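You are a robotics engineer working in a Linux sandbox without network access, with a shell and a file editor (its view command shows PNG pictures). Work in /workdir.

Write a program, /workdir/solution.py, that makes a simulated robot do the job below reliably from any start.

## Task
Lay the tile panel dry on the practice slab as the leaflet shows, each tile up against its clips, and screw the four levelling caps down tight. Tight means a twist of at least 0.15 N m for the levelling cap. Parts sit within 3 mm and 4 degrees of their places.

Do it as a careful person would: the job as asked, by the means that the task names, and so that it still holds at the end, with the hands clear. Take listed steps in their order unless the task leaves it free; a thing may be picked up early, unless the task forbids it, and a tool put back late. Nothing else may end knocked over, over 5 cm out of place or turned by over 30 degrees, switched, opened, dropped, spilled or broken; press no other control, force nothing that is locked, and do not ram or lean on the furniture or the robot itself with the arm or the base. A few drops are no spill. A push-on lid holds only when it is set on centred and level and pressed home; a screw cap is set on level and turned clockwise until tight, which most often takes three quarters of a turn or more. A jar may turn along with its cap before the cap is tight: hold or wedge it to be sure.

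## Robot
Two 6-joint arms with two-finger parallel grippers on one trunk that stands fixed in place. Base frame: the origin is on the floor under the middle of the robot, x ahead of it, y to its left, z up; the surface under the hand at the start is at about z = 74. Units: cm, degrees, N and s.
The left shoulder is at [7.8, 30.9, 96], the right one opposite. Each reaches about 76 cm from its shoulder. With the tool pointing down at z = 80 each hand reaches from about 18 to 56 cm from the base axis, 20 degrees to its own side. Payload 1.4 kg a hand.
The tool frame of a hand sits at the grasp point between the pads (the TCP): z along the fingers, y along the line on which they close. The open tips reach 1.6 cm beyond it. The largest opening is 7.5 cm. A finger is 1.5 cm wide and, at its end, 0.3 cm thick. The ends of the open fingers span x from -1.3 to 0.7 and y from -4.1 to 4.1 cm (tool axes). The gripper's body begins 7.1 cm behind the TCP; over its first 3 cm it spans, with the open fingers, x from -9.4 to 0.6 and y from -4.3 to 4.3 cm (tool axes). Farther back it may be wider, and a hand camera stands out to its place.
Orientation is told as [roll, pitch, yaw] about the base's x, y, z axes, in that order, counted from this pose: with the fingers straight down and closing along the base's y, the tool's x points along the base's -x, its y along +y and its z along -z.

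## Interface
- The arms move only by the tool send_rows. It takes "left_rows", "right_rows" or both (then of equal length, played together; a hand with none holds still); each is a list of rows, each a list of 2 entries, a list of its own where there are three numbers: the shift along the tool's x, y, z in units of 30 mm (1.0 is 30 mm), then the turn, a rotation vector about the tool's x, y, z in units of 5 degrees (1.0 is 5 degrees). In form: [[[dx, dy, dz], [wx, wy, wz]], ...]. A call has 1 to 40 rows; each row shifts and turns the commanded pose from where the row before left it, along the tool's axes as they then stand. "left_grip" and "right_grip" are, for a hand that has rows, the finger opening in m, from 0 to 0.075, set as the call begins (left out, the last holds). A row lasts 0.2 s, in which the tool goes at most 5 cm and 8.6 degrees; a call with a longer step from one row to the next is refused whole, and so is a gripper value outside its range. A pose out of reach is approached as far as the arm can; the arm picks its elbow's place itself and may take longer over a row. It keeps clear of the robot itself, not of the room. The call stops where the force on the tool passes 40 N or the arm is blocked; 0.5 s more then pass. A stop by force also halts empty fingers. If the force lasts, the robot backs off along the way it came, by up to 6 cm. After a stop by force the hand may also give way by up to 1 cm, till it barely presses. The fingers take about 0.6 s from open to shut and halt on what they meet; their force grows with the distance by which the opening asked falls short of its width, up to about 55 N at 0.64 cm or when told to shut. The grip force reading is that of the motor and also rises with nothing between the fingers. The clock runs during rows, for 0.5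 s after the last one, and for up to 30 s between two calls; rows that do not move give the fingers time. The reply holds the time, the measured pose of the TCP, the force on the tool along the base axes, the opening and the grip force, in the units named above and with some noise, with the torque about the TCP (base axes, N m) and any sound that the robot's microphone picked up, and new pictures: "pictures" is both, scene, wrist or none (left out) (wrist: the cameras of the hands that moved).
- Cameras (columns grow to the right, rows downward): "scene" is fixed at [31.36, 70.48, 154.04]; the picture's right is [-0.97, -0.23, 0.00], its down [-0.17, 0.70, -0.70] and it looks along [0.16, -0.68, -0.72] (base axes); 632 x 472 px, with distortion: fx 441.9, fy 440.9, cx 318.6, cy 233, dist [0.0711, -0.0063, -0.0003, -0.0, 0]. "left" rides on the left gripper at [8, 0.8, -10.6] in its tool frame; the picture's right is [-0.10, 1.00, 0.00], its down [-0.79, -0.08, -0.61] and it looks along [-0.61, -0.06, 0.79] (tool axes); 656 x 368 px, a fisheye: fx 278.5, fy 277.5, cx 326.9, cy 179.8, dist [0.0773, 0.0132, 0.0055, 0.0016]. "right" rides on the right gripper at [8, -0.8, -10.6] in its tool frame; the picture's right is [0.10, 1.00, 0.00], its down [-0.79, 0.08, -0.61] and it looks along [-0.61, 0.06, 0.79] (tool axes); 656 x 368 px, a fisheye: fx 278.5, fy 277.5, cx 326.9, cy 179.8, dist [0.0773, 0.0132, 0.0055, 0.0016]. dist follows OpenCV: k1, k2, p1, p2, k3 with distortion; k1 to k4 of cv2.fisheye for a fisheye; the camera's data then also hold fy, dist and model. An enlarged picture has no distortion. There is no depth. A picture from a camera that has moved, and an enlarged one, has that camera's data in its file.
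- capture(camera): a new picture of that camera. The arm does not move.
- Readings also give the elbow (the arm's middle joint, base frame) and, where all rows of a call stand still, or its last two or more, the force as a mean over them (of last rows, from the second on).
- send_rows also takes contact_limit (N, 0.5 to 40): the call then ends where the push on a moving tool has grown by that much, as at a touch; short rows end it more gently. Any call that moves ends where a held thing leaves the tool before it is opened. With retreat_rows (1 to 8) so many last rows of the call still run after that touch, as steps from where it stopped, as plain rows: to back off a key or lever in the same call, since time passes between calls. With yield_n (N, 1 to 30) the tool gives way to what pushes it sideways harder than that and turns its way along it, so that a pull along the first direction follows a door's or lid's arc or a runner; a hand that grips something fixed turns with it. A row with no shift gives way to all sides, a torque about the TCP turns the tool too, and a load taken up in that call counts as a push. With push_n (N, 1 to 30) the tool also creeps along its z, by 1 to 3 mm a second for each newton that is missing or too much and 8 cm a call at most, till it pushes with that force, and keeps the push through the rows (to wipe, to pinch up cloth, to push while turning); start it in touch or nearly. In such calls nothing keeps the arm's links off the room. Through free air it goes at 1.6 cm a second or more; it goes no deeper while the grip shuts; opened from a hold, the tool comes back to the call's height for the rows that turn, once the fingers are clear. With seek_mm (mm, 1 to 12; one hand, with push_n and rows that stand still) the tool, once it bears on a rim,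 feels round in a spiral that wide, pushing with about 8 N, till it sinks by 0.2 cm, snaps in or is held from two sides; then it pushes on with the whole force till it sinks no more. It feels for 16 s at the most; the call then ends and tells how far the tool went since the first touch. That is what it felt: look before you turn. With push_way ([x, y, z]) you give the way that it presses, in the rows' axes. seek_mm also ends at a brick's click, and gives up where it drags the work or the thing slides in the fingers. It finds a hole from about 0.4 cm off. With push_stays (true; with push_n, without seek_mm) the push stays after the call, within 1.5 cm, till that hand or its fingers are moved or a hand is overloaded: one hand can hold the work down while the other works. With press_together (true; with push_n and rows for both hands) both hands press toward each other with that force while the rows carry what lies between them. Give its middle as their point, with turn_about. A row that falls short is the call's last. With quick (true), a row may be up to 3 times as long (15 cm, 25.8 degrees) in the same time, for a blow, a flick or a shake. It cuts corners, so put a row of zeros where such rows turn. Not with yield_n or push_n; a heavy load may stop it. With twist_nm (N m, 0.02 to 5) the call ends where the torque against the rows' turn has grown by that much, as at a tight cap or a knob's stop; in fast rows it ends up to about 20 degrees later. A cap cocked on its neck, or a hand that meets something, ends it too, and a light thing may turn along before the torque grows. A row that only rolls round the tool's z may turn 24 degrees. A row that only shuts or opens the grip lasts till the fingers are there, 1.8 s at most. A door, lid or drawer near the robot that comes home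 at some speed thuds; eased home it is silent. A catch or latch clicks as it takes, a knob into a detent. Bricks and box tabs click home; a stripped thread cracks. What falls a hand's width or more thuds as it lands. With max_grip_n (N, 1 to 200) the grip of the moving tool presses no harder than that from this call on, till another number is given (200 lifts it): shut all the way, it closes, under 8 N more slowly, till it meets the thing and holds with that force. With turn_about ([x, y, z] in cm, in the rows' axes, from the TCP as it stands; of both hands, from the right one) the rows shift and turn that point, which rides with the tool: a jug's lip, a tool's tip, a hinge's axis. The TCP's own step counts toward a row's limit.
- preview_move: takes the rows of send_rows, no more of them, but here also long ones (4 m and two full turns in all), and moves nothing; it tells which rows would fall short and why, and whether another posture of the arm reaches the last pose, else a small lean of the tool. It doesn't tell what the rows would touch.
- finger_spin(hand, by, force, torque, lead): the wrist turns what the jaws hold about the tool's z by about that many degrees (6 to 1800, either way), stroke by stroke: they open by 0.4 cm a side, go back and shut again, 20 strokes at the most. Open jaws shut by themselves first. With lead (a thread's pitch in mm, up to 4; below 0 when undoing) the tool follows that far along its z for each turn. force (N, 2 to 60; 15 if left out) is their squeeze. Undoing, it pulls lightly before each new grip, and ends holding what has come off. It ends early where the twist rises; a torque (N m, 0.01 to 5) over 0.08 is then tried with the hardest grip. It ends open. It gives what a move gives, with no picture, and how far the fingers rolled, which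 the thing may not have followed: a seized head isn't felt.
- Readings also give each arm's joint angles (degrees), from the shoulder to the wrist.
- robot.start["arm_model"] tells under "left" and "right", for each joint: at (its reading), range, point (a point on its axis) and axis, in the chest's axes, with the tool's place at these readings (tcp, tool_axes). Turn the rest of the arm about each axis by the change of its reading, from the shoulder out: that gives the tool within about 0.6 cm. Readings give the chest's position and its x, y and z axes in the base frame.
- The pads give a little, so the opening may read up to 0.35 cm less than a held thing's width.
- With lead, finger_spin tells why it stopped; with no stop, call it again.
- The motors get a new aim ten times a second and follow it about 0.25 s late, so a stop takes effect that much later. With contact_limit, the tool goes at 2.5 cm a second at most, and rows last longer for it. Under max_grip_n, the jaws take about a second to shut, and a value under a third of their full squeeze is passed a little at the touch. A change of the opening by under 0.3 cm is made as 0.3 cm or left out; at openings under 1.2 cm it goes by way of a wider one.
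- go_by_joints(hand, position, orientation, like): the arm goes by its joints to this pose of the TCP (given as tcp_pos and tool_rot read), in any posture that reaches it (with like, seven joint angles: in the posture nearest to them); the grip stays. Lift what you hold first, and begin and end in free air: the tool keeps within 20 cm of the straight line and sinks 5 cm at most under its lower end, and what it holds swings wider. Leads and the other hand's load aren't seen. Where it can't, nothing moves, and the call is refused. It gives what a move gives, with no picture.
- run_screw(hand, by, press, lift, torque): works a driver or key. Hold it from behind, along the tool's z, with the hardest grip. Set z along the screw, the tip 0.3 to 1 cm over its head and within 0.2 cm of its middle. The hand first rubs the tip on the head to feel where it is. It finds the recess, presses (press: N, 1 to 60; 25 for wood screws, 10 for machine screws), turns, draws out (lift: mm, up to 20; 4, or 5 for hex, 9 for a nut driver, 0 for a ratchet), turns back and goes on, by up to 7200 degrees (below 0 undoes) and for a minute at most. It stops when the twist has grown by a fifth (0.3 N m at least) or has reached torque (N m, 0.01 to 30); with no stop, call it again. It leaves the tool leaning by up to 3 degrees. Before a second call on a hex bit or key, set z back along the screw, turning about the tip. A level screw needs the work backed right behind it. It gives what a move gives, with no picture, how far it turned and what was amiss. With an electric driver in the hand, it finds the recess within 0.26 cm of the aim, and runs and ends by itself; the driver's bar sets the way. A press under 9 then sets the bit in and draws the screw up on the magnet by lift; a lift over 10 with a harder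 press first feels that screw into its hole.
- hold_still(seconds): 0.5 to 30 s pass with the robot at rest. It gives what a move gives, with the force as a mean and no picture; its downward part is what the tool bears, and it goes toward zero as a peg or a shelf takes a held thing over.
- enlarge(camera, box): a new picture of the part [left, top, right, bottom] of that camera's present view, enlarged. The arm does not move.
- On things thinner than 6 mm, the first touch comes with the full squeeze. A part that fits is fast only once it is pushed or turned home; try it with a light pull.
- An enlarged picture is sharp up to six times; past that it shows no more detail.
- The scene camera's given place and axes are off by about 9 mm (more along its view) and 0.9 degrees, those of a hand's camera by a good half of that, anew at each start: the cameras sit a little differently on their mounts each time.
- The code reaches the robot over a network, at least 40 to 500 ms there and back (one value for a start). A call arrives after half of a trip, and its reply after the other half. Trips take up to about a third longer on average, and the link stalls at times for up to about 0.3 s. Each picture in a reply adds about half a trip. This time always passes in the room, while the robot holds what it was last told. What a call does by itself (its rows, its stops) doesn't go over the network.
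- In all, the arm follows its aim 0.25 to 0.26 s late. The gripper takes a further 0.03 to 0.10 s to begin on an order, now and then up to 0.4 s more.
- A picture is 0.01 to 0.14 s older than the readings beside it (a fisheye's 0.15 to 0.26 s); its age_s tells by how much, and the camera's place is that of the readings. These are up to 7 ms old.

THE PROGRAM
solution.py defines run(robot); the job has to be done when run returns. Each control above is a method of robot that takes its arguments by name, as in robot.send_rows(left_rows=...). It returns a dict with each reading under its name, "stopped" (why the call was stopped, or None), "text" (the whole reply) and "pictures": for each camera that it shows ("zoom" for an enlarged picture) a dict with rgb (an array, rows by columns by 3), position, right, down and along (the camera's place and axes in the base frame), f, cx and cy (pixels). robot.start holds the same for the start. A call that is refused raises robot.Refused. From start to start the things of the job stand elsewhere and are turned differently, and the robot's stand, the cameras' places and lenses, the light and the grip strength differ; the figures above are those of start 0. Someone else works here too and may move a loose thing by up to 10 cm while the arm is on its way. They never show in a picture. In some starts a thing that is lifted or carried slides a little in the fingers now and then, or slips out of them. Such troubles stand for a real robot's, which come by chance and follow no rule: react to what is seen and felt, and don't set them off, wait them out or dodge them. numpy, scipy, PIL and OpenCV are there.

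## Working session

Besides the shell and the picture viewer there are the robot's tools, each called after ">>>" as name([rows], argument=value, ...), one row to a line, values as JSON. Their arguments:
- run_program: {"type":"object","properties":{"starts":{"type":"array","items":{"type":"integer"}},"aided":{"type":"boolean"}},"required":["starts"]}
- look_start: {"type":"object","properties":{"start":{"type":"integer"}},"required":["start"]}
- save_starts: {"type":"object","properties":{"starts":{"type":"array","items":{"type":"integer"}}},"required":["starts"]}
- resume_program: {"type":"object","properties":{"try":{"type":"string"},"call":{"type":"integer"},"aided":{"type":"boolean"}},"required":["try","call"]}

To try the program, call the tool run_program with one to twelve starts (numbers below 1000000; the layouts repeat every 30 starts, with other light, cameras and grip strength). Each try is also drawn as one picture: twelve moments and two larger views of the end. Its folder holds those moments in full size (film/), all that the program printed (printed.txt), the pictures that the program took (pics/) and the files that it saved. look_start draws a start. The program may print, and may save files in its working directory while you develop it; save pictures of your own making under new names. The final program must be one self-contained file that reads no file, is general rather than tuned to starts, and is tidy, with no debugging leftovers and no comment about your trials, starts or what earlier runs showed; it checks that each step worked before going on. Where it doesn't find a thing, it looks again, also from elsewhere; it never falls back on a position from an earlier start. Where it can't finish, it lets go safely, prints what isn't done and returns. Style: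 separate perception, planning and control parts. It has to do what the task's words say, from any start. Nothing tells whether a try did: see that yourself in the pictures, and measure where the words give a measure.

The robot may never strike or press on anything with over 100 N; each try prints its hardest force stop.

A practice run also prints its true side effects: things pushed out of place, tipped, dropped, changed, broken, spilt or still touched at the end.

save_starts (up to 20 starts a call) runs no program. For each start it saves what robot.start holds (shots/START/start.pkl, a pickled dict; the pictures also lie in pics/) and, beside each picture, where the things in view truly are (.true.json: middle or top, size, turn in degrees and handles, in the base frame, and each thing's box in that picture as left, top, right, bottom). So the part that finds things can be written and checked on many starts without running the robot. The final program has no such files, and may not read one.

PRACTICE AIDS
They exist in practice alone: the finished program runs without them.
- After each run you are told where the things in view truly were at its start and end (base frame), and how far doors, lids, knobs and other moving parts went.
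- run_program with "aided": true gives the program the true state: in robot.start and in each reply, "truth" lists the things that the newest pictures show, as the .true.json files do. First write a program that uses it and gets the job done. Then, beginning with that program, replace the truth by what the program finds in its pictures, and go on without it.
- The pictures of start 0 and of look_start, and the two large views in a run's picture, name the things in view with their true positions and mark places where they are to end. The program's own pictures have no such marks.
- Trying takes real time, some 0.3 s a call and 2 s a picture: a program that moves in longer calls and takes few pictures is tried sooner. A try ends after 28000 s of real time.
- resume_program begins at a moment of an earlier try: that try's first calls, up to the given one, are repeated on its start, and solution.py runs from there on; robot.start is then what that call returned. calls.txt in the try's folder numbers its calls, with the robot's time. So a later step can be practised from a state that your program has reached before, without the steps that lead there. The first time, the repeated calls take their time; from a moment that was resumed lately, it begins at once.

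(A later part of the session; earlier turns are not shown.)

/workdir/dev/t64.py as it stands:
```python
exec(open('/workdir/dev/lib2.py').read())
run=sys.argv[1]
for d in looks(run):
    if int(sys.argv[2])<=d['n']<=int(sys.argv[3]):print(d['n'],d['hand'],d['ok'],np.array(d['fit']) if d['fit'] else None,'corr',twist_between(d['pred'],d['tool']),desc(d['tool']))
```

View /workdir/dev/view/a.png

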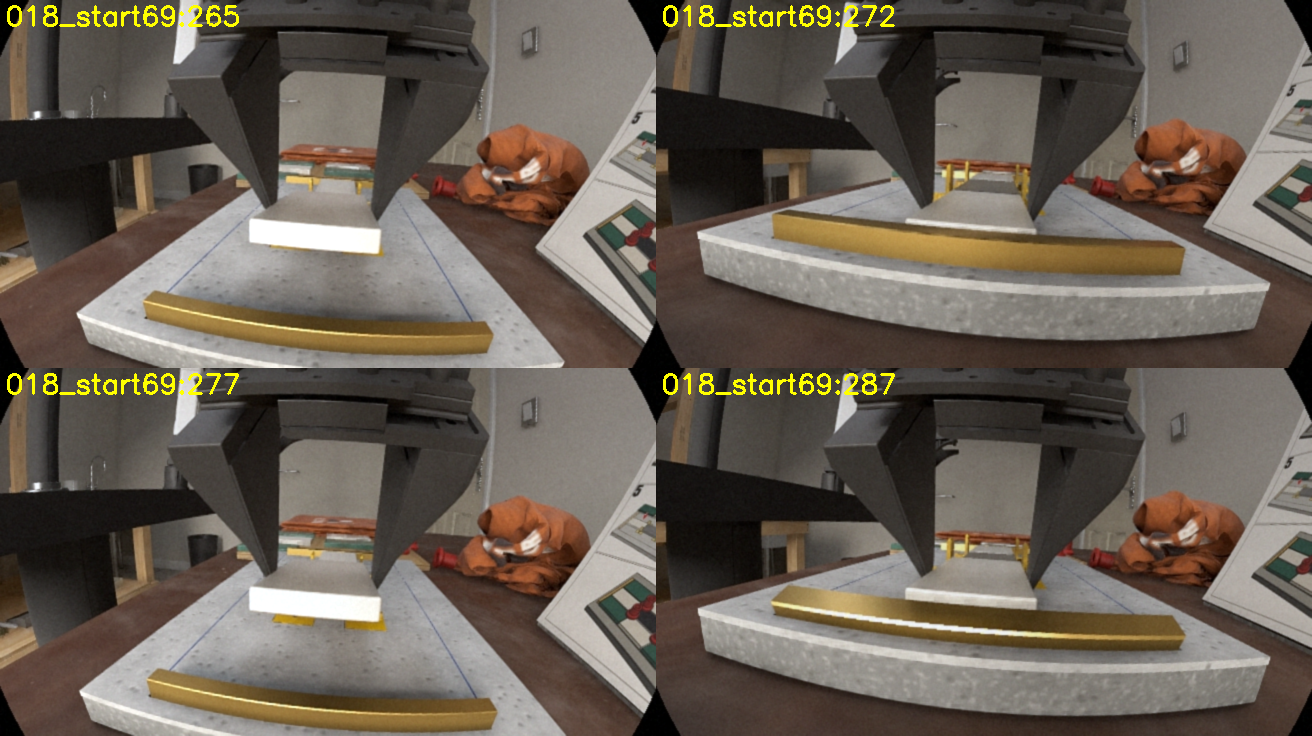

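```bash
cd /workdir/dev; sed -n 396,470p ../runs/018_start75/log.txt | cut -c1-190; python3 vw.py 018_start75 z 718 722 726 772 775 778
```

```text
   #683 inspect -80 [0.97] [ 0.13 -0.07 -0.02  0.15 -0.04  0.21] sd [0.03 0.05 0.05 0.22 0.26 0.32] True True
#683 review the white tile in the near row at y = 0
   #686 inspect -80 [0.93] [ 0.02 -0.33  0.03  0.03 -0.    0.07] sd [0.01 0.02 0.06 0.28 0.28 0.18] False True
   #689 inspect 0 [0.93 0.71] [-0.02 -0.33  0.01  0.09 -0.37  0.03] sd [0.03 0.04 0.04 0.27 0.31 0.21] False False
   #692 inspect -45 [0.93 0.71 0.77] [-0.01 -0.33  0.04  0.07 -0.56  0.13] sd [0.02 0.04 0.04 0.31 0.32 0.19] False False
   #695 inspect 40 [0.93 0.71 0.77 0.78] [-0.02 -0.33  0.04  0.06 -0.79  0.1 ] sd [0.03 0.05 0.05 0.33 0.32 0.21] False False
#695 NOT SEATED the white tile in the near row at y = 0 False
#695 review the green tile in the far row at y = -10
   #698 inspect -80 [] [ 0.13 -0.1   0.18  0.34 -0.62  0.26] sd [0.03 0.04 0.04 0.39 0.36 0.34] True True
   #701 inspect 0 [] [ 0.13 -0.1   0.18  0.34 -0.62  0.26] sd [0.03 0.04 0.04 0.39 0.36 0.34] True True
   #704 inspect -45 [] [ 0.13 -0.1   0.18  0.34 -0.62  0.26] sd [0.03 0.04 0.04 0.39 0.36 0.34] True True
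   #707 inspect 40 [0.93] [ 0.1  -0.1   0.07  0.01 -0.39 -0.42] sd [0.09 0.2  0.05 0.27 0.23 0.56] True False
#707 review the green tile in the near row at y = -10
   #711 inspect -80 [] [-0.04  0.02  0.06 -0.06 -0.14 -0.03] sd [0.06 0.02 0.06 0.28 0.3  0.24] True True
   #714 inspect 0 [0.89] [-0.2  -0.01  0.22 -0.39 -0.76  0.09] sd [0.1  0.02 0.1  0.56 0.51 0.47] True False
   #717 inspect -45 [0.89 0.96] [-0.05  0.02  0.08  0.33 -1.    0.66] sd [0.03 0.02 0.04 0.25 0.3  0.2 ] True True
-- #717 t 1276 real 2019 cpu 99
#717 review the edge trim at y = 16
   #720 inspect -80 [0.77] [ 0.08 -0.36  0.04  0.   -0.01  0.22] sd [0.02 0.02 0.04 0.28 0.27 0.09] False True
   #723 inspect 0 [0.76 0.85] [  0.11  -0.17   0.12 -15.58   0.72   0.18] sd [0.05 0.04 0.06 2.26 0.79 0.1 ] False True
   #726 inspect -45 [0.76 0.85 1.  ] [  0.06  -0.22   0.01 -21.27  -0.03   0.24] sd [0.02 0.02 0.04 1.56 0.23 0.1 ] False True
#726 NOT SEATED the edge trim at y = 16 False
#726 review the green tile in the far row at y = 10
   #729 inspect -80 [0.75] [ 0.02 -0.06  0.11  0.46  0.13  0.69] sd [0.05 0.06 0.09 0.46 0.74 0.31] True True
#729 review the green tile in the near row at y = 10
   #732 inspect -80 [0.99] [ 0.07  0.07  0.06 -0.01 -0.02 -0.4 ] sd [0.01 0.04 0.05 0.27 0.28 0.13] True True
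#732 review the black tile in the middle row at y = 0
   #735 inspect -80 [0.9] [ 0.08 -0.13  0.04  0.03 -0.01 -0.46] sd [0.02 0.05 0.05 0.25 0.28 0.46] True True
#735 review the white tile in the far row at y = 0
   #738 inspect -80 [0.97] [ 0.12 -0.23 -0.01  0.16 -0.04  0.1 ] sd [0.03 0.05 0.05 0.21 0.26 0.37] True True
#738 review the green tile in the far row at y = -10
   #742 inspect -80 [] [ 0.1  -0.1   0.07  0.01 -0.39 -0.42] sd [0.09 0.2  0.05 0.27 0.23 0.56] True False
   far off [-0.36  0.41 -1.09  1.07  1.13  0.08]
   #747 inspect 0 [] [ 0.1  -0.1   0.07  0.01 -0.39 -0.42] sd [0.09 0.2  0.05 0.27 0.23 0.56] True False
   #750 inspect -45 [] [ 0.1  -0.1   0.07  0.01 -0.39 -0.42] sd [0.09 0.2  0.05 0.27 0.23 0.56] True False
   #753 inspect 40 [] [ 0.1  -0.1   0.07  0.01 -0.39 -0.42] sd [0.09 0.2  0.05 0.27 0.23 0.56] True False
#753 review the green tile in the near row at y = -10
   #756 inspect -80 [0.7] [-0.   -0.03  0.18 -0.66  0.29  0.24] sd [0.05 0.09 0.1  0.51 0.84 0.25] True False
   #759 inspect 0 [0.7 0.7] [ 0.02 -0.17 -0.01 -1.03 -1.36 -0.16] sd [0.04 0.05 0.04 0.32 0.38 0.27] True True
#759 review the edge trim at y = -16
   #764 inspect -80 [0.93] [-0.1   0.12  0.05 -0.04 -0.05  0.02] sd [0.01 0.02 0.04 0.28 0.22 0.09] True True
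   #767 inspect 0 [0.93 0.87] [-0.1   0.01  0.08 -0.01  0.06  0.01] sd [0.03 0.01 0.04 0.33 0.24 0.06] True True
-- #767 t 1361 real 2144 cpu 105
#767 no pick for the edge trim at y = 16 [ 0.06 15.78  0.36] 21.272521325293518
   #772 inspect -80 [0.77] [  0.1   -0.15   0.11 -19.56   0.22   0.27] sd [0.02 0.02 0.06 1.32 0.31 0.09] False True
   #775 inspect 0 [0.77 0.85] [  0.1   -0.17   0.08 -19.19   0.33   0.15] sd [0.04 0.02 0.05 1.25 0.33 0.09] False True
   #778 inspect -45 [0.79 0.85 1.  ] [  0.05  -0.22  -0.02 -20.13   0.07   0.25] sd [0.02 0.02 0.04 1.24 0.21 0.1 ] False True
#778 NOT SEATED the edge trim at y = 16 False
-- #778 t 1383 real 2176 cpu 108
#778 no pick for the edge trim at y = 16 [ 0.05 15.77  0.33] 20.12857883941774
   #781 inspect -80 [0.78] [  0.09  -0.16   0.05 -18.74   0.11   0.26] sd [0.02 0.02 0.06 1.33 0.31 0.09] False True
   #784 inspect 0 [0.78 0.85] [  0.1   -0.17   0.05 -18.65   0.22   0.11] sd [0.04 0.02 0.05 1.28 0.33 0.09] False True
   #787 inspect -45 [0.78 0.85 1.  ] [  0.06  -0.23  -0.02 -20.44   0.05   0.23] sd [0.02 0.02 0.04 1.18 0.21 0.1 ] False True
#787 NOT SEATED the edge trim at y = 16 False
#787 review the green tile in the far row at y = 10
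   #790 inspect -80 [0.83] [ 0.02 -0.06  0.11  0.51  0.22  0.78] sd [0.05 0.06 0.09 0.48 0.78 0.31] True True
#790 review the green tile in the near row at y = 10
   #793 inspect -80 [0.99] [ 0.05  0.03  0.08 -0.   -0.03 -0.35] sd [0.01 0.04 0.05 0.27 0.28 0.13] True True
-- #793 t 1406 real 2211 cpu 111
#793 no pick for the edge trim at y = 16 [ 0.06 15.77  0.33] 20.442845884254478
   #796 inspect -80 [0.78] [  0.09  -0.16   0.07 -18.79   0.15   0.24] sd [0.02 0.02 0.06 1.32 0.3  0.09] False True
   #799 inspect 0 [0.78 0.85] [  0.1   -0.17   0.06 -18.66   0.24   0.13] sd [0.04 0.02 0.05 1.27 0.33 0.09] False True
   #803 inspect -45 [0.78 0.85 1.  ] [  0.06  -0.22  -0.01 -20.31   0.06   0.24] sd [0.02 0.02 0.04 1.17 0.21 0.1 ] False True
#803 NOT SEATED the edge trim at y = 16 False
-- #803 t 1422 real 2235 cpu 113
#803 no pick for the edge trim at y = 16 [ 0.06 15.78  0.34] 20.307876238306424
-- #803 t 1422 real 2235 cpu 114
#803 no pick for the white tile in the near row at y = 0 [-5.33 -0.33  0.54] 0.7894898886046426
   #806 inspect -80 [0.95] [ 0.02 -0.19 -0.04  2.5  -0.47  0.34] sd [0.02 0.04 0.09 0.48 0.95 0.16] False False
   #809 inspect 0 [0.85 0.93] [ 0.02  0.05  0.03  0.16 -0.29  0.1 ] sd [0.02 0.01 0.03 0.26 0.27 0.16] True True
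-- #809 t 1433 real 2252 cpu 114
#809 review the green tile in the far row at y = 10
   #812 inspect -80 [0.8] [-0.05 -0.29  0.26 -0.18  1.07  0.28] sd [0.05 0.06 0.1  0.56 0.79 0.31] False False
   #815 inspect 0 [0.87] [ 0.07  0.03  0.03 -0.02 -0.07  0.41] sd [0.05 0.02 0.05 0.25 0.25 0.32] True True
#815 review the green tile in the near row at y = 10
```

View /workdir/dev/view/a.png

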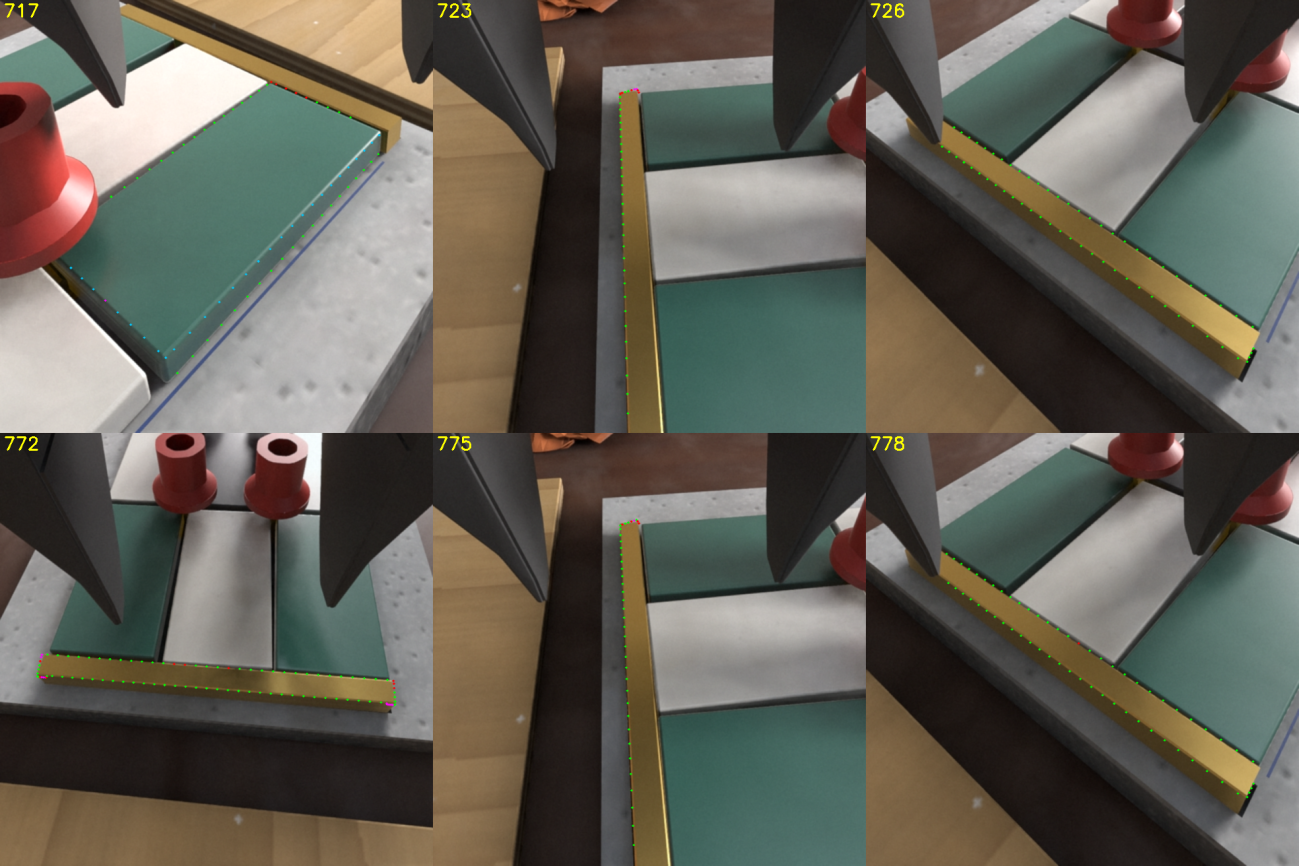

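```bash
cd /workdir/dev; python3 t64.py 018_start75 676 815; cat lib.py | head -70; cat src/10_geometry.py | sed -n 100,204p
```

```text
676 left True [0.99 0.16] corr [-0.06  0.02 -0.04 -0.02  0.11  0.04] [-0.3 11.3  6.5] yaw-0 t10 r0
680 left True [0.94 0.15] corr [ 0.02  0.03  0.05  0.   -0.04  0.04] [-6.1  9.2  6.4] yaw-80 t0 r-0
683 left True [0.8  0.16] corr [-0.05 -0.05  0.02  0.    0.03 -0.06] [-0.9  3.4  7.1] yaw-80 t20 r0
686 left True [0.95 0.19] corr [-0.07  0.01 -0.03  0.05  0.1   0.01] [-8.6  0.6  6.3] yaw-80 t0 r-0
689 left True [0.94 0.23] corr [-0.12 -0.01  0.06  0.02 -0.17 -0.13] [-7.8  0.4  6.5] yaw-0 t10 r0
692 left True [0.98 0.22] corr [-0.02  0.05 -0.02  0.06  0.03  0.04] [-6.3 -0.5  6.3] yaw-45 t14 r-0
695 left True [0.93 0.23] corr [-0.05 -0.02  0.01  0.04  0.11 -0.08] [-7.2  0.7  6.5] yaw40 t10 r0
698 left True [0.84 0.15] corr [-0.02 -0.03 -0.03  0.05  0.02 -0.08] [-3.6 -4.   6.4] yaw-80 t20 r-0
701 left True [0.97 0.17] corr [-0.03  0.06 -0.04  0.12  0.08 -0.02] [-1.3 -7.7  6.1] yaw0 t30 r0
704 left True [0.91 0.12] corr [-0.02 -0.03 -0.01  0.06  0.05 -0.04] [ 0.8 -7.9  7. ] yaw-45 t36 r0
707 left True [0.99 0.17] corr [ 0.01  0.05 -0.01  0.08  0.02 -0.01] [-1. -8.  7.] yaw-0 t31 r-1
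711 left True [0.99 0.17] corr [-0.01  0.03 -0.03  0.03  0.02  0.  ] [-10.7  -6.4   6.4] yaw-80 t10 r-0
714 left True [0.99 0.29] corr [-0.04  0.03 -0.01  0.07  0.01 -0.09] [-8.1 -9.4  6.6] yaw-0 t21 r-0
717 left True [0.98 0.12] corr [ 0.01 -0.01  0.01 -0.01 -0.02  0.02] [ -7.1 -10.2   6.5] yaw-45 t25 r-0
720 left True [1.   0.18] corr [ 0.03  0.03 -0.01 -0.   -0.03 -0.01] [-0.6 15.3  6.9] yaw-80 t-0 r-0
723 left True [0.75 0.26] corr [-0.06 -0.03 -0.05 -0.04  0.09  0.02] [-0.4 14.6  6.9] yaw-0 t10 r-0
726 left True [0.75 0.42] corr [ 0.01 -0.04 -0.05 -0.05 -0.02  0.01] [-1.2 16.   7. ] yaw-45 t15 r0
729 left True [0.96 0.29] corr [-0.01 -0.01 -0.01  0.01  0.02 -0.02] [-1.2 12.1  6.5] yaw-80 t10 r0
732 left True [0.99 0.18] corr [ 0.02 -0.02  0.12 -0.01 -0.11 -0.08] [-6.   9.1  6.4] yaw-80 t0 r-0
735 left True [0.94 0.14] corr [-0.12 -0.03 -0.04  0.05  0.15 -0.04] [-3.4  1.   6.6] yaw-80 t10 r0
738 left True [0.79 0.17] corr [ 0.05  0.1   0.02  0.01 -0.01  0.14] [-0.6  4.1  6.9] yaw-79 t20 r0
742 left True [0.89 0.15] corr [-0.05 -0.04 -0.05  0.08  0.03 -0.12] [-3.3 -4.4  7. ] yaw-80 t21 r1
747 left True [0.97 0.17] corr [-0.03  0.06 -0.04  0.13  0.1  -0.01] [-1.3 -7.7  6.6] yaw0 t30 r0
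750 left True [0.91 0.12] corr [ 0.02 -0.02  0.02  0.02 -0.01 -0.01] [ 0.8 -7.7  7. ] yaw-45 t35 r0
753 left True [0.97 0.17] corr [-0.01  0.02 -0.01  0.05  0.01 -0.02] [-1.3 -7.7  6.5] yaw0 t30 r-0
756 left True [0.99 0.17] corr [-0.05  0.02 -0.05  0.05  0.08 -0.02] [-10.9  -6.6   6.5] yaw-80 t10 r-0
759 left True [0.99 0.29] corr [ 0.01  0.    0.02 -0.   -0.04 -0.04] [-8.3 -9.2  6.5] yaw-0 t20 r-0
764 right True [0.81 0.25] corr [ 0.    0.01  0.    0.   -0.01  0.02] [ -3.2 -17.    7.1] yaw80 t10 r-0
767 right True [0.99 0.22] corr [-0.   -0.1  -0.01 -0.01  0.05 -0.04] [ -2.7 -16.7   7.1] yaw-0 t10 r-0
772 left True [1.   0.25] corr [ 0.03 -0.   -0.03 -0.02 -0.03 -0.03] [-0.4 14.8  6.8] yaw-80 t1 r1
775 left True [1.   0.19] corr [-0.04 -0.02 -0.04 -0.05  0.06  0.  ] [-0.5 15.   7. ] yaw0 t10 r-0
778 left True [0.77 0.41] corr [-0.02 -0.04 -0.07 -0.03  0.04  0.  ] [-1.1 16.   7. ] yaw-45 t15 r0
781 left True [0.98 0.25] corr [ 0.03  0.02 -0.04 -0.02 -0.03 -0.01] [-0.7 15.1  6.9] yaw-80 t0 r-0
784 left True [1.   0.19] corr [-0.02 -0.04 -0.02 -0.06  0.01  0.05] [-0.5 15.   7. ] yaw0 t10 r-0
787 left True [0.75 0.4 ] corr [ 0.   -0.02 -0.04 -0.03 -0.01  0.01] [-1.2 16.   6.8] yaw-45 t15 r0
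790 left True [0.97 0.29] corr [ 0.02  0.    0.01  0.01 -0.03  0.01] [-1.2 12.1  6.5] yaw-80 t10 r-0
793 left True [1.   0.15] corr [-0.01  0.03 -0.01  0.    0.03  0.05] [-6.   9.3  6.3] yaw-80 t-0 r-0
796 left True [0.97 0.25] corr [ 0.02 -0.   -0.03 -0.01 -0.03 -0.02] [-0.7 15.1  6.9] yaw-80 t-0 r-0
799 left True [1.   0.19] corr [-0.04 -0.01 -0.03 -0.03  0.06  0.02] [-0.4 15.   6.9] yaw-0 t10 r-0
803 left True [0.75 0.41] corr [-0.01 -0.02 -0.05 -0.03  0.01 -0.  ] [-1.2 15.9  6.8] yaw-45 t15 r0
806 left True [0.93 0.19] corr [ 0.    0.   -0.01 -0.02  0.01  0.01] [-8.5  0.   6.6] yaw-80 t0 r0
809 left True [0.72 0.24] corr [-0.04  0.01 -0.02  0.04  0.06 -0.01] [-5.2 -1.2  6.7] yaw0 t10 r0
812 left True [0.96 0.29] corr [-0.01 -0.05 -0.02 -0.    0.02 -0.03] [-1.1 12.   6.7] yaw-80 t10 r0
815 left True [1.   0.15] corr [-0.01  0.02 -0.02 -0.04  0.02  0.07] [-0.4 11.2  6.4] yaw0 t10 r0
import sys;sys.path.insert(0,"/workdir/dev")
import glob,pickle,time,sys,os
for f in sorted(glob.glob('/workdir/dev/src/*.py')): exec(compile(open(f).read(),f,'exec'))
np.set_printoptions(precision=2,suppress=True,linewidth=170)
from dump import mont
def draw(im,kind,placed,look,view,others=(),col=(0,255,255),sc=1):
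    vis=visible_edges(kind.shape,placed,look,others);t=Trace(kind,placed,look,view,vis,2)
    if t.count:
        for p,o in zip(t.pixels,t.outline):cv2.circle(im,tuple(int(round(((x+.5)*sc-.5)*8)) for x in p),8,col if o else (255,0,255),-1,cv2.LINE_AA,3)
def img(view,sc=1):
    im=np.clip(view.image*175,0,255).astype(np.uint8)
    return cv2.resize(im,None,fx=sc,fy=sc,interpolation=cv2.INTER_CUBIC) if sc!=1 else im.copy()
def drawres(im,kind,placed,look,view,others=(),sc=1):
    vis=visible_edges(kind.shape,placed,look,others);t=Trace(kind,placed,look,view,vis,3)
    if not t.count:return
    o,st=t.matches(np.zeros(t.count),2.2);noise=np.hypot(0.35,0.015*np.linalg.norm(t.gain,axis=1))
    for p,oo,s,n,ol in zip(t.pixels,o,st,noise,t.outline):
        col=((0,255,0) if ol else (0,200,255)) if abs(oo)<2.2*n and s>0.12 else (255,0,0) if s>0.12 else (255,0,255)
        cv2.circle(im,tuple(int(round(((x+.5)*sc-.5)*8)) for x in p),9,col,-1,cv2.LINE_AA,3)
def records(run):
    d=run if run.startswith('/') else '/workdir/runs/'+run;out=[];n=0
    with open(d+'/rec.pkl','rb') as f:
        while True:
            try:e=pickle.load(f)
            except EOFError:break
            if e[0] not in('note','refused'):
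                if e[0]!='start':n+=1
                e[2]['_n']=n;e[2]['_d']=d
            out.append(e)
    files={k:iter(sorted(glob.glob(f'{d}/pics/*_{k}.png'),key=lambda f:int(os.path.basename(f).split('_')[0]))) for k in('left','right','scene','zoom')}
    for e in out:
        if e[0] not in('note','refused'):
            for k,p in e[2]['pictures'].items():p['file']=next(files[k],None)
    return out
def with_rgb(r):
    r=dict(r);r['pictures']={k:dict(p,rgb=cv2.imread(p['file'])[...,::-1].copy()) for k,p in r['pictures'].items()};return r
class End(BaseException):pass
class Replay:
    class Refused(Exception):pass
    def __init__(s,run,stop=None):
        s.L=[e for e in records(run) if e[0]!='note'];s.start=with_rgb(s.L[0][2]);s.i=0;s.n=0;s.stop=stop
    def note(s,**kw):pass
    def __getattr__(s,name):
        def g(**kw):
            s.i+=1
            if s.i>=len(s.L) or (s.stop and s.n>=s.stop):raise End('end')
            e=s.L[s.i]
            if e[0]=='refused':raise s.Refused(e[2])
            if e[0]!=name:raise End(f'diverged at {s.n+1}: {name} vs {e[0]}')
            s.n+=1;return with_rgb(e[2])
        return g


def spread_of(shifts, turns, axes=np.eye(3)):
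    """Covariance of a twist, from its standard deviations along the given axes."""
    sigmas = np.concatenate([np.broadcast_to(shifts, 3), np.broadcast_to(turns, 3)])
    root = np.kron(np.eye(2), axes) * sigmas
    return root @ root.T


def spread_at(spread, lever):
    """A twist's spread, told for a point that lies at a lever's end."""
    carry = np.eye(6)
    carry[:3, 3:] = np.radians(np.cross(np.eye(3), lever).T)
    return carry @ spread @ carry.T


def derivative(function, x, step=1e-3):
    """Jacobian, as twists, of a function that gives a pose."""
    at_x = function(x)
    return np.stack([twist_between(at_x, function(x + step * e)) for e in np.eye(len(x))], 1) / step


class Solid:
    """A convex solid: its corners, its face planes and the edges between its faces."""

    def __init__(self, corners):
        self.corners = np.asarray(corners, float)
        hull = ConvexHull(self.corners)
        self.planes = np.unique(hull.equations.round(6), axis=0)
        self.triangles = list(zip(self.corners[hull.simplices], hull.equations[:, :3]))
        self.edges = []
        for i, neighbours in enumerate(hull.neighbors):
            for k, j in enumerate(neighbours):
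                one, other = hull.equations[i, :3], hull.equations[j, :3]
                if i < j and one @ other < 0.9995:
                    a, b = self.corners[np.delete(hull.simplices[i], k)]
                    self.edges.append((a, b, one, other))

    def crossed(self, start, ends, margin=0.0):
        """Which straight stretches from one start pass through the solid, grown by the margin."""
        at_start = self.planes[:, :3] @ start + self.planes[:, 3] - margin
        change = (ends - start) @ self.planes[:, :3].T
        change[np.abs(change) < 1e-9] = 1e-9
        share = -at_start / change
        enter = np.where(change < 0, share, 0.0).max(axis=-1)
        leave = np.where(change > 0, share, 1.0).min(axis=-1)
        return np.maximum(enter, 0.0) < np.minimum(leave, 1.0)

    def distance(self, points):
        """How far points lie outside the solid, along its face normals."""
        return (points @ self.planes[:, :3].T + self.planes[:, 3]).max(axis=-1)


def oblong(half_x, half_y, z, centre=(0.0, 0.0)):
    return [(centre[0] + i * half_x, centre[1] + j * half_y, z)
            for i, j in ((-1, -1), (1, -1), (1, 1), (-1, 1))]


def block(half_x, half_y, low, high, centre=(0.0, 0.0)):
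    return Solid(oblong(half_x, half_y, low, centre) + oblong(half_x, half_y, high, centre))


def ring(radius, z, count=24):
    angles = np.arange(count) * 2 * np.pi / count
    return [(radius * np.cos(a), radius * np.sin(a), z) for a in angles]


class Shape:
    """A thing as convex solids, with points along the edges by which pictures show it.

    Each point has the direction of its edge and the normals of the two faces that meet there.
    Where lines are given, each by its ends and its outward direction, they stand for the edges.
    Marks are edges within the outline, such as the rim of a hole, each with the number of its solid.
    """

    def __init__(self, solids, spacing, lines=(), marks=(), most_points=100):
        self.solids = solids
        self.corners = np.concatenate([solid.corners for solid in solids])
        self.centre = (self.corners.min(axis=0) + self.corners.max(axis=0)) / 2
        self.radius = np.linalg.norm(self.corners - self.centre, axis=1).max()
        edges = ([(a, b, outward, outward, -1) for a, b, outward in lines]
                 or [edge + (i,) for i, solid in enumerate(solids) for edge in solid.edges])
        rows = []
        for marked, (a, b, one, other, owner) in [(False, edge) for edge in edges] + [(True, mark) for mark in marks]:
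            count = min(max(1, round(norm(b - a) / spacing)), most_points)
            for share in (np.arange(count) + 0.5) / count:
                rows.append((a + share * (b - a), unit(b - a), one, other, owner, marked))
        self.points, self.along, self.one, self.other, self.owner, self.marked = columns(rows)

    def skin(self):
        """Points strewn over the surface, and its normals there."""
        triangles, normals = columns(pair for solid in self.solids for pair in solid.triangles)
        areas = np.linalg.norm(np.cross(triangles[:, 1] - triangles[:, 0], triangles[:, 2] - triangles[:, 0]), axis=1)
        random = np.random.default_rng(0)
        chosen = random.choice(len(areas), 300, p=areas / areas.sum())
        points = np.einsum("ni,nij->nj", random.dirichlet((1, 1, 1), len(chosen)), triangles[chosen])
        outside = self.distance(points + 0.05 * normals[chosen]) > 0
        return points[outside], normals[chosen][outside]

    def distance(self, points):
        return np.min([solid.distance(points) for solid in self.solids], axis=0)

    def hides(self, eye, points, margin):
        return np.any([solid.crossed(eye, points, margin) for solid in self.solids], axis=0)
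```

```bash
cd /workdir/dev; for f in t4[0-9].py t5[0-9].py t6[0-2].py; do echo "--- $f $(wc -l < $f)"; sed -n 2,3p $f | cut -c1-170; done; sed -n 505,560p ../runs/018_start66/log.txt | cut -c1-170
```

```text
--- t40.py 15
ims=[]
for run in sys.argv[2:]:
--- t41.py 12
if __name__=='__main__':
  for run in sys.argv[1:]:
--- t42.py 13
if __name__=='__main__':
  for run in sys.argv[1:]:
--- t43.py 6
ims=[]
for run,n in [a.split(':') for a in sys.argv[1:]]:
--- t44.py 19
out={k.name:[] for k in STOCK}
for s in SL:
--- t45.py 11
D=pickle.load(open('/tmp/cols.pkl','rb'));ims=[]
for k in (TRIM,CLIP,CAP,GREEN,WHITE,BLACK):
--- t46.py 25
rng=np.random.default_rng(0);rows=[]
for s in map(int,sys.argv[2:]):
--- t47.py 14
np.set_printoptions(precision=2,suppress=True,linewidth=170)
R=pickle.load(open('/tmp/recha.pkl','rb'))+pickle.load(open('/tmp/rechb.pkl','rb'))
--- t48.py 10
ims=[]
for a in sys.argv[1:]:
--- t49.py 5
last=None
for d in tlooks('016_start19'):
--- t50.py 26
# per inspection look: credits of level and free hypotheses, for real and for synthetically lifted tiles
PL=[p for s in leaflet_steps() for p in s];rows=[];rng=np.random.default_rng(0)
--- t51.py 12
np.set_printoptions(precision=2,suppress=True,linewidth=190)
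R=pickle.load(open('/tmp/inspa.pkl','rb'))+pickle.load(open('/tmp/inspb.pkl','rb'))
--- t52.py 18
# search: recall and phantoms. every k-th look: known = placed parts + loose parts of other kinds
rows=[];step=int(sys.argv[2])
--- t53.py 12
np.set_printoptions(precision=1,suppress=True,linewidth=190)
R=pickle.load(open('/tmp/srcha.pkl','rb'))+pickle.load(open('/tmp/srchb.pkl','rb'))
--- t54.py 9
np.set_printoptions(precision=1,suppress=True,linewidth=190)
R=pickle.load(open('/tmp/srcha.pkl','rb'))+pickle.load(open('/tmp/srchb.pkl','rb'))
--- t55.py 14
# survey replay: parts found against truth
for s in sys.argv[2:]:
--- t56.py 9
ims=[]
for run,ns in (('017_start30',(1092,1096,1099,1102)),('017_start48',(937,941,944,947)),('017_start36',(665,668,671,674))):
--- t57.py 10
# history of the true pose of the thing of a sort near a place: t57.py RUN word x y [radius]
run,word,x,y=sys.argv[1],sys.argv[2],float(sys.argv[3]),float(sys.argv[4]);r=float(sys.argv[5]) if len(sys.argv)>5 else 2;S=slab_of(run);last=None
--- t58.py 25
class R_:
    n=0
--- t59.py 12
job=ck_job('017_start36',765);part=Part(CAP,[n for d in looks('017_start36') if 772<d['n']<778 for k,n,pl in d['parts'] if 'cap' in k and not pl][-1])
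T=Terrain(job.scene.others(part),part);arm=job.hands.arms[0]
--- t60.py 14
job=ck_job('017_start37',562);d=[d for d in looks('017_start37') if d['n']<=566][-1]
P=job.scene.parts=[Part(KINDS[k],p,spread_of(.1,1),.9,pl) for k,p,pl in d['parts']]
--- t61.py 18
import re
out=[]
--- t62.py 13
# per run: greatest rise and twist of each clip once the caps are being tightened
import re
   #881 grip True  [-0.01  0.03  0.02 -0.1  -0.17  0.08] False
  #881 put True [-3.  -5.   5.1] yaw-35 t57 r-1 0.0 [0. 0. 0.]
   hover [ 0.    0.09 -0.08  0.18 -0.04  0.27]
   level 0.7 rise -0.02 [ 0.05 -0.   -0.03 -0.12 -0.08  0.03]
   level -0.2 rise -0.13 [-0.01  0.03 -0.14 -0.13 -0.   -0.15]
   slide [ 0.   0.  -1.2] miss [-0.01  0.18 -0.15] [0.34 0.49 0.86]
   #890 inspect None not anchored
   far off [ 0.61  0.47  0.81  1.03 -1.28  0.03]
   #895 inspect -80 [0.99] [-0.08 -0.08  1.31  0.69 -0.44 -4.97] sd [0.04 0.07 0.1  0.74 0.52 2.47] True True
-- #895 t 1881 real 2627 cpu 149
#895 review the green tile in the far row at y = -10
   #898 inspect -80 [0.71] [ 0.34  0.22 -0.03  0.38  6.1   0.4 ] sd [0.09 0.18 0.16 0.68 1.34 0.45] False True
   #901 inspect 0 [0.95] [ 0.06  0.    0.05  0.02 -0.17  0.12] sd [0.07 0.02 0.06 0.22 0.23 0.32] True True
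#901 review the green tile in the near row at y = -10
   #904 inspect -80 [0.93] [ 0.05  0.18 -0.   -0.21 -0.07  0.37] sd [0.01 0.02 0.05 0.24 0.28 0.12] True True
#904 review the white tile in the far row at y = 0
   #907 inspect -80 [] [ 0.09 -0.06  0.    0.01 -0.03 -0.19] sd [0.04 0.03 0.03 0.48 0.3  0.62] True True
   #910 inspect 0 [0.89] [ 0.46 -0.06  0.63  0.03  0.3   0.09] sd [0.4  0.5  0.23 1.12 1.1  2.01] False False
   #913 inspect -45 [0.89] [ 0.46 -0.06  0.63  0.03  0.3   0.09] sd [0.4  0.5  0.23 1.12 1.1  2.01] False False
   #916 inspect 40 not anchored
#916 NOT SEATED the white tile in the far row at y = 0 False
#916 review the white tile in the near row at y = 0
   #919 inspect -80 [0.98] [-0.03  0.07  0.04  0.14 -0.06  0.13] sd [0.02 0.04 0.05 0.19 0.25 0.17] True True
#919 review the green tile in the far row at y = 10
   #924 inspect -80 [0.89] [ 0.02 -0.02  0.25 -0.41  1.39 -0.08] sd [0.09 0.07 0.15 0.82 1.   0.5 ] False False
   #927 inspect 0 [0.89 0.81] [ 0.05 -0.01  0.12  0.04  0.98  0.28] sd [0.04 0.02 0.04 0.3  0.53 0.31] True True
#927 review the green tile in the near row at y = 10
   #930 inspect -80 [0.98] [ 0.07  0.05  0.08  0.03 -0.04 -0.23] sd [0.01 0.04 0.05 0.27 0.28 0.13] True True
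-- #930 t 1955 real 2735 cpu 152
#930 review the edge trim at y = 16
   #933 inspect -80 [0.83] [0.07 0.03 0.03 0.04 0.04 0.23] sd [0.01 0.01 0.04 0.28 0.26 0.14] True True
   #936 inspect 0 [0.83 0.9 ] [ 0.07 -0.    0.02  0.01  0.01  0.07] sd [0.03 0.01 0.04 0.33 0.24 0.06] True True
#936 review the green tile in the far row at y = 10
   #939 inspect -80 [0.96] [ 0.03 -0.02  0.24 -0.32  1.74 -0.06] sd [0.08 0.06 0.14 0.74 0.93 0.4 ] False False
   #942 inspect 0 [0.96 0.71] [ 0.08 -0.05  0.09 -0.08  1.04  0.18] sd [0.06 0.03 0.06 0.31 0.67 0.32] True True
#942 review the green tile in the near row at y = 10
   #945 inspect -80 [0.98] [ 0.06  0.04  0.08  0.03 -0.03 -0.2 ] sd [0.01 0.04 0.05 0.27 0.28 0.13] True True
#945 review the black tile in the middle row at y = 0
   #948 inspect -80 [0.88] [ 0.08  0.01  0.04  0.   -0.04 -0.29] sd [0.03 0.06 0.05 0.27 0.27 0.44] True True
#948 review the white tile in the near row at y = 0
   #951 inspect -80 [0.99] [ 0.05  0.05  0.02  0.07 -0.05  0.12] sd [0.02 0.04 0.05 0.22 0.26 0.18] True True
#951 review the green tile in the far row at y = -10
   #955 inspect -80 [0.95] [ 0.08  0.    0.05  0.03 -0.14 -0.22] sd [0.05 0.1  0.05 0.26 0.24 0.42] True True
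#955 review the green tile in the near row at y = -10
   #958 inspect -80 [0.93] [ 0.15 -0.02  0.03 -0.15  0.01  0.32] sd [0.02 0.05 0.05 0.21 0.24 0.14] True True
#958 review the edge trim at y = -16
   #963 inspect -80 [0.91] [ 0.05  0.06 -0.01 -0.03  0.09  0.02] sd [0.01 0.01 0.04 0.28 0.24 0.11] True True
   #966 inspect 0 [0.91 0.88] [ 0.05  0.01  0.01 -0.05  0.09  0.07] sd [0.02 0.01 0.04 0.33 0.22 0.06] True True
-- #966 t 2025 real 2839 cpu 154
#966 no pick for the white tile in the far row at y = 0 [ 5.77 -0.06  1.13] 0.30346308308408787
   #969 inspect -80 [0.69] [ 1.36 -0.33  1.25  1.2  -1.86  1.23] sd [0.2  0.27 0.22 2.31 2.74 2.56] False True
   #972 inspect 0 not anchored
   #975 inspect -45 [0.9] [ 0.16  0.06 -0.01  0.02  0.03 -0.13] sd [0.07 0.06 0.05 0.24 0.25 0.46] True True
  #975 push 0.17 ('left', '[8.  0.  1.7] yaw-0 t46 r0', np.float64(3.7))
   at 1 [ 0.12 -0.11  0.21 -0.03 -0.4  -0.11]
   pushed 1.0 [ 0.38 -0.14  0.6  -0.42 -0.86  0.02]
```

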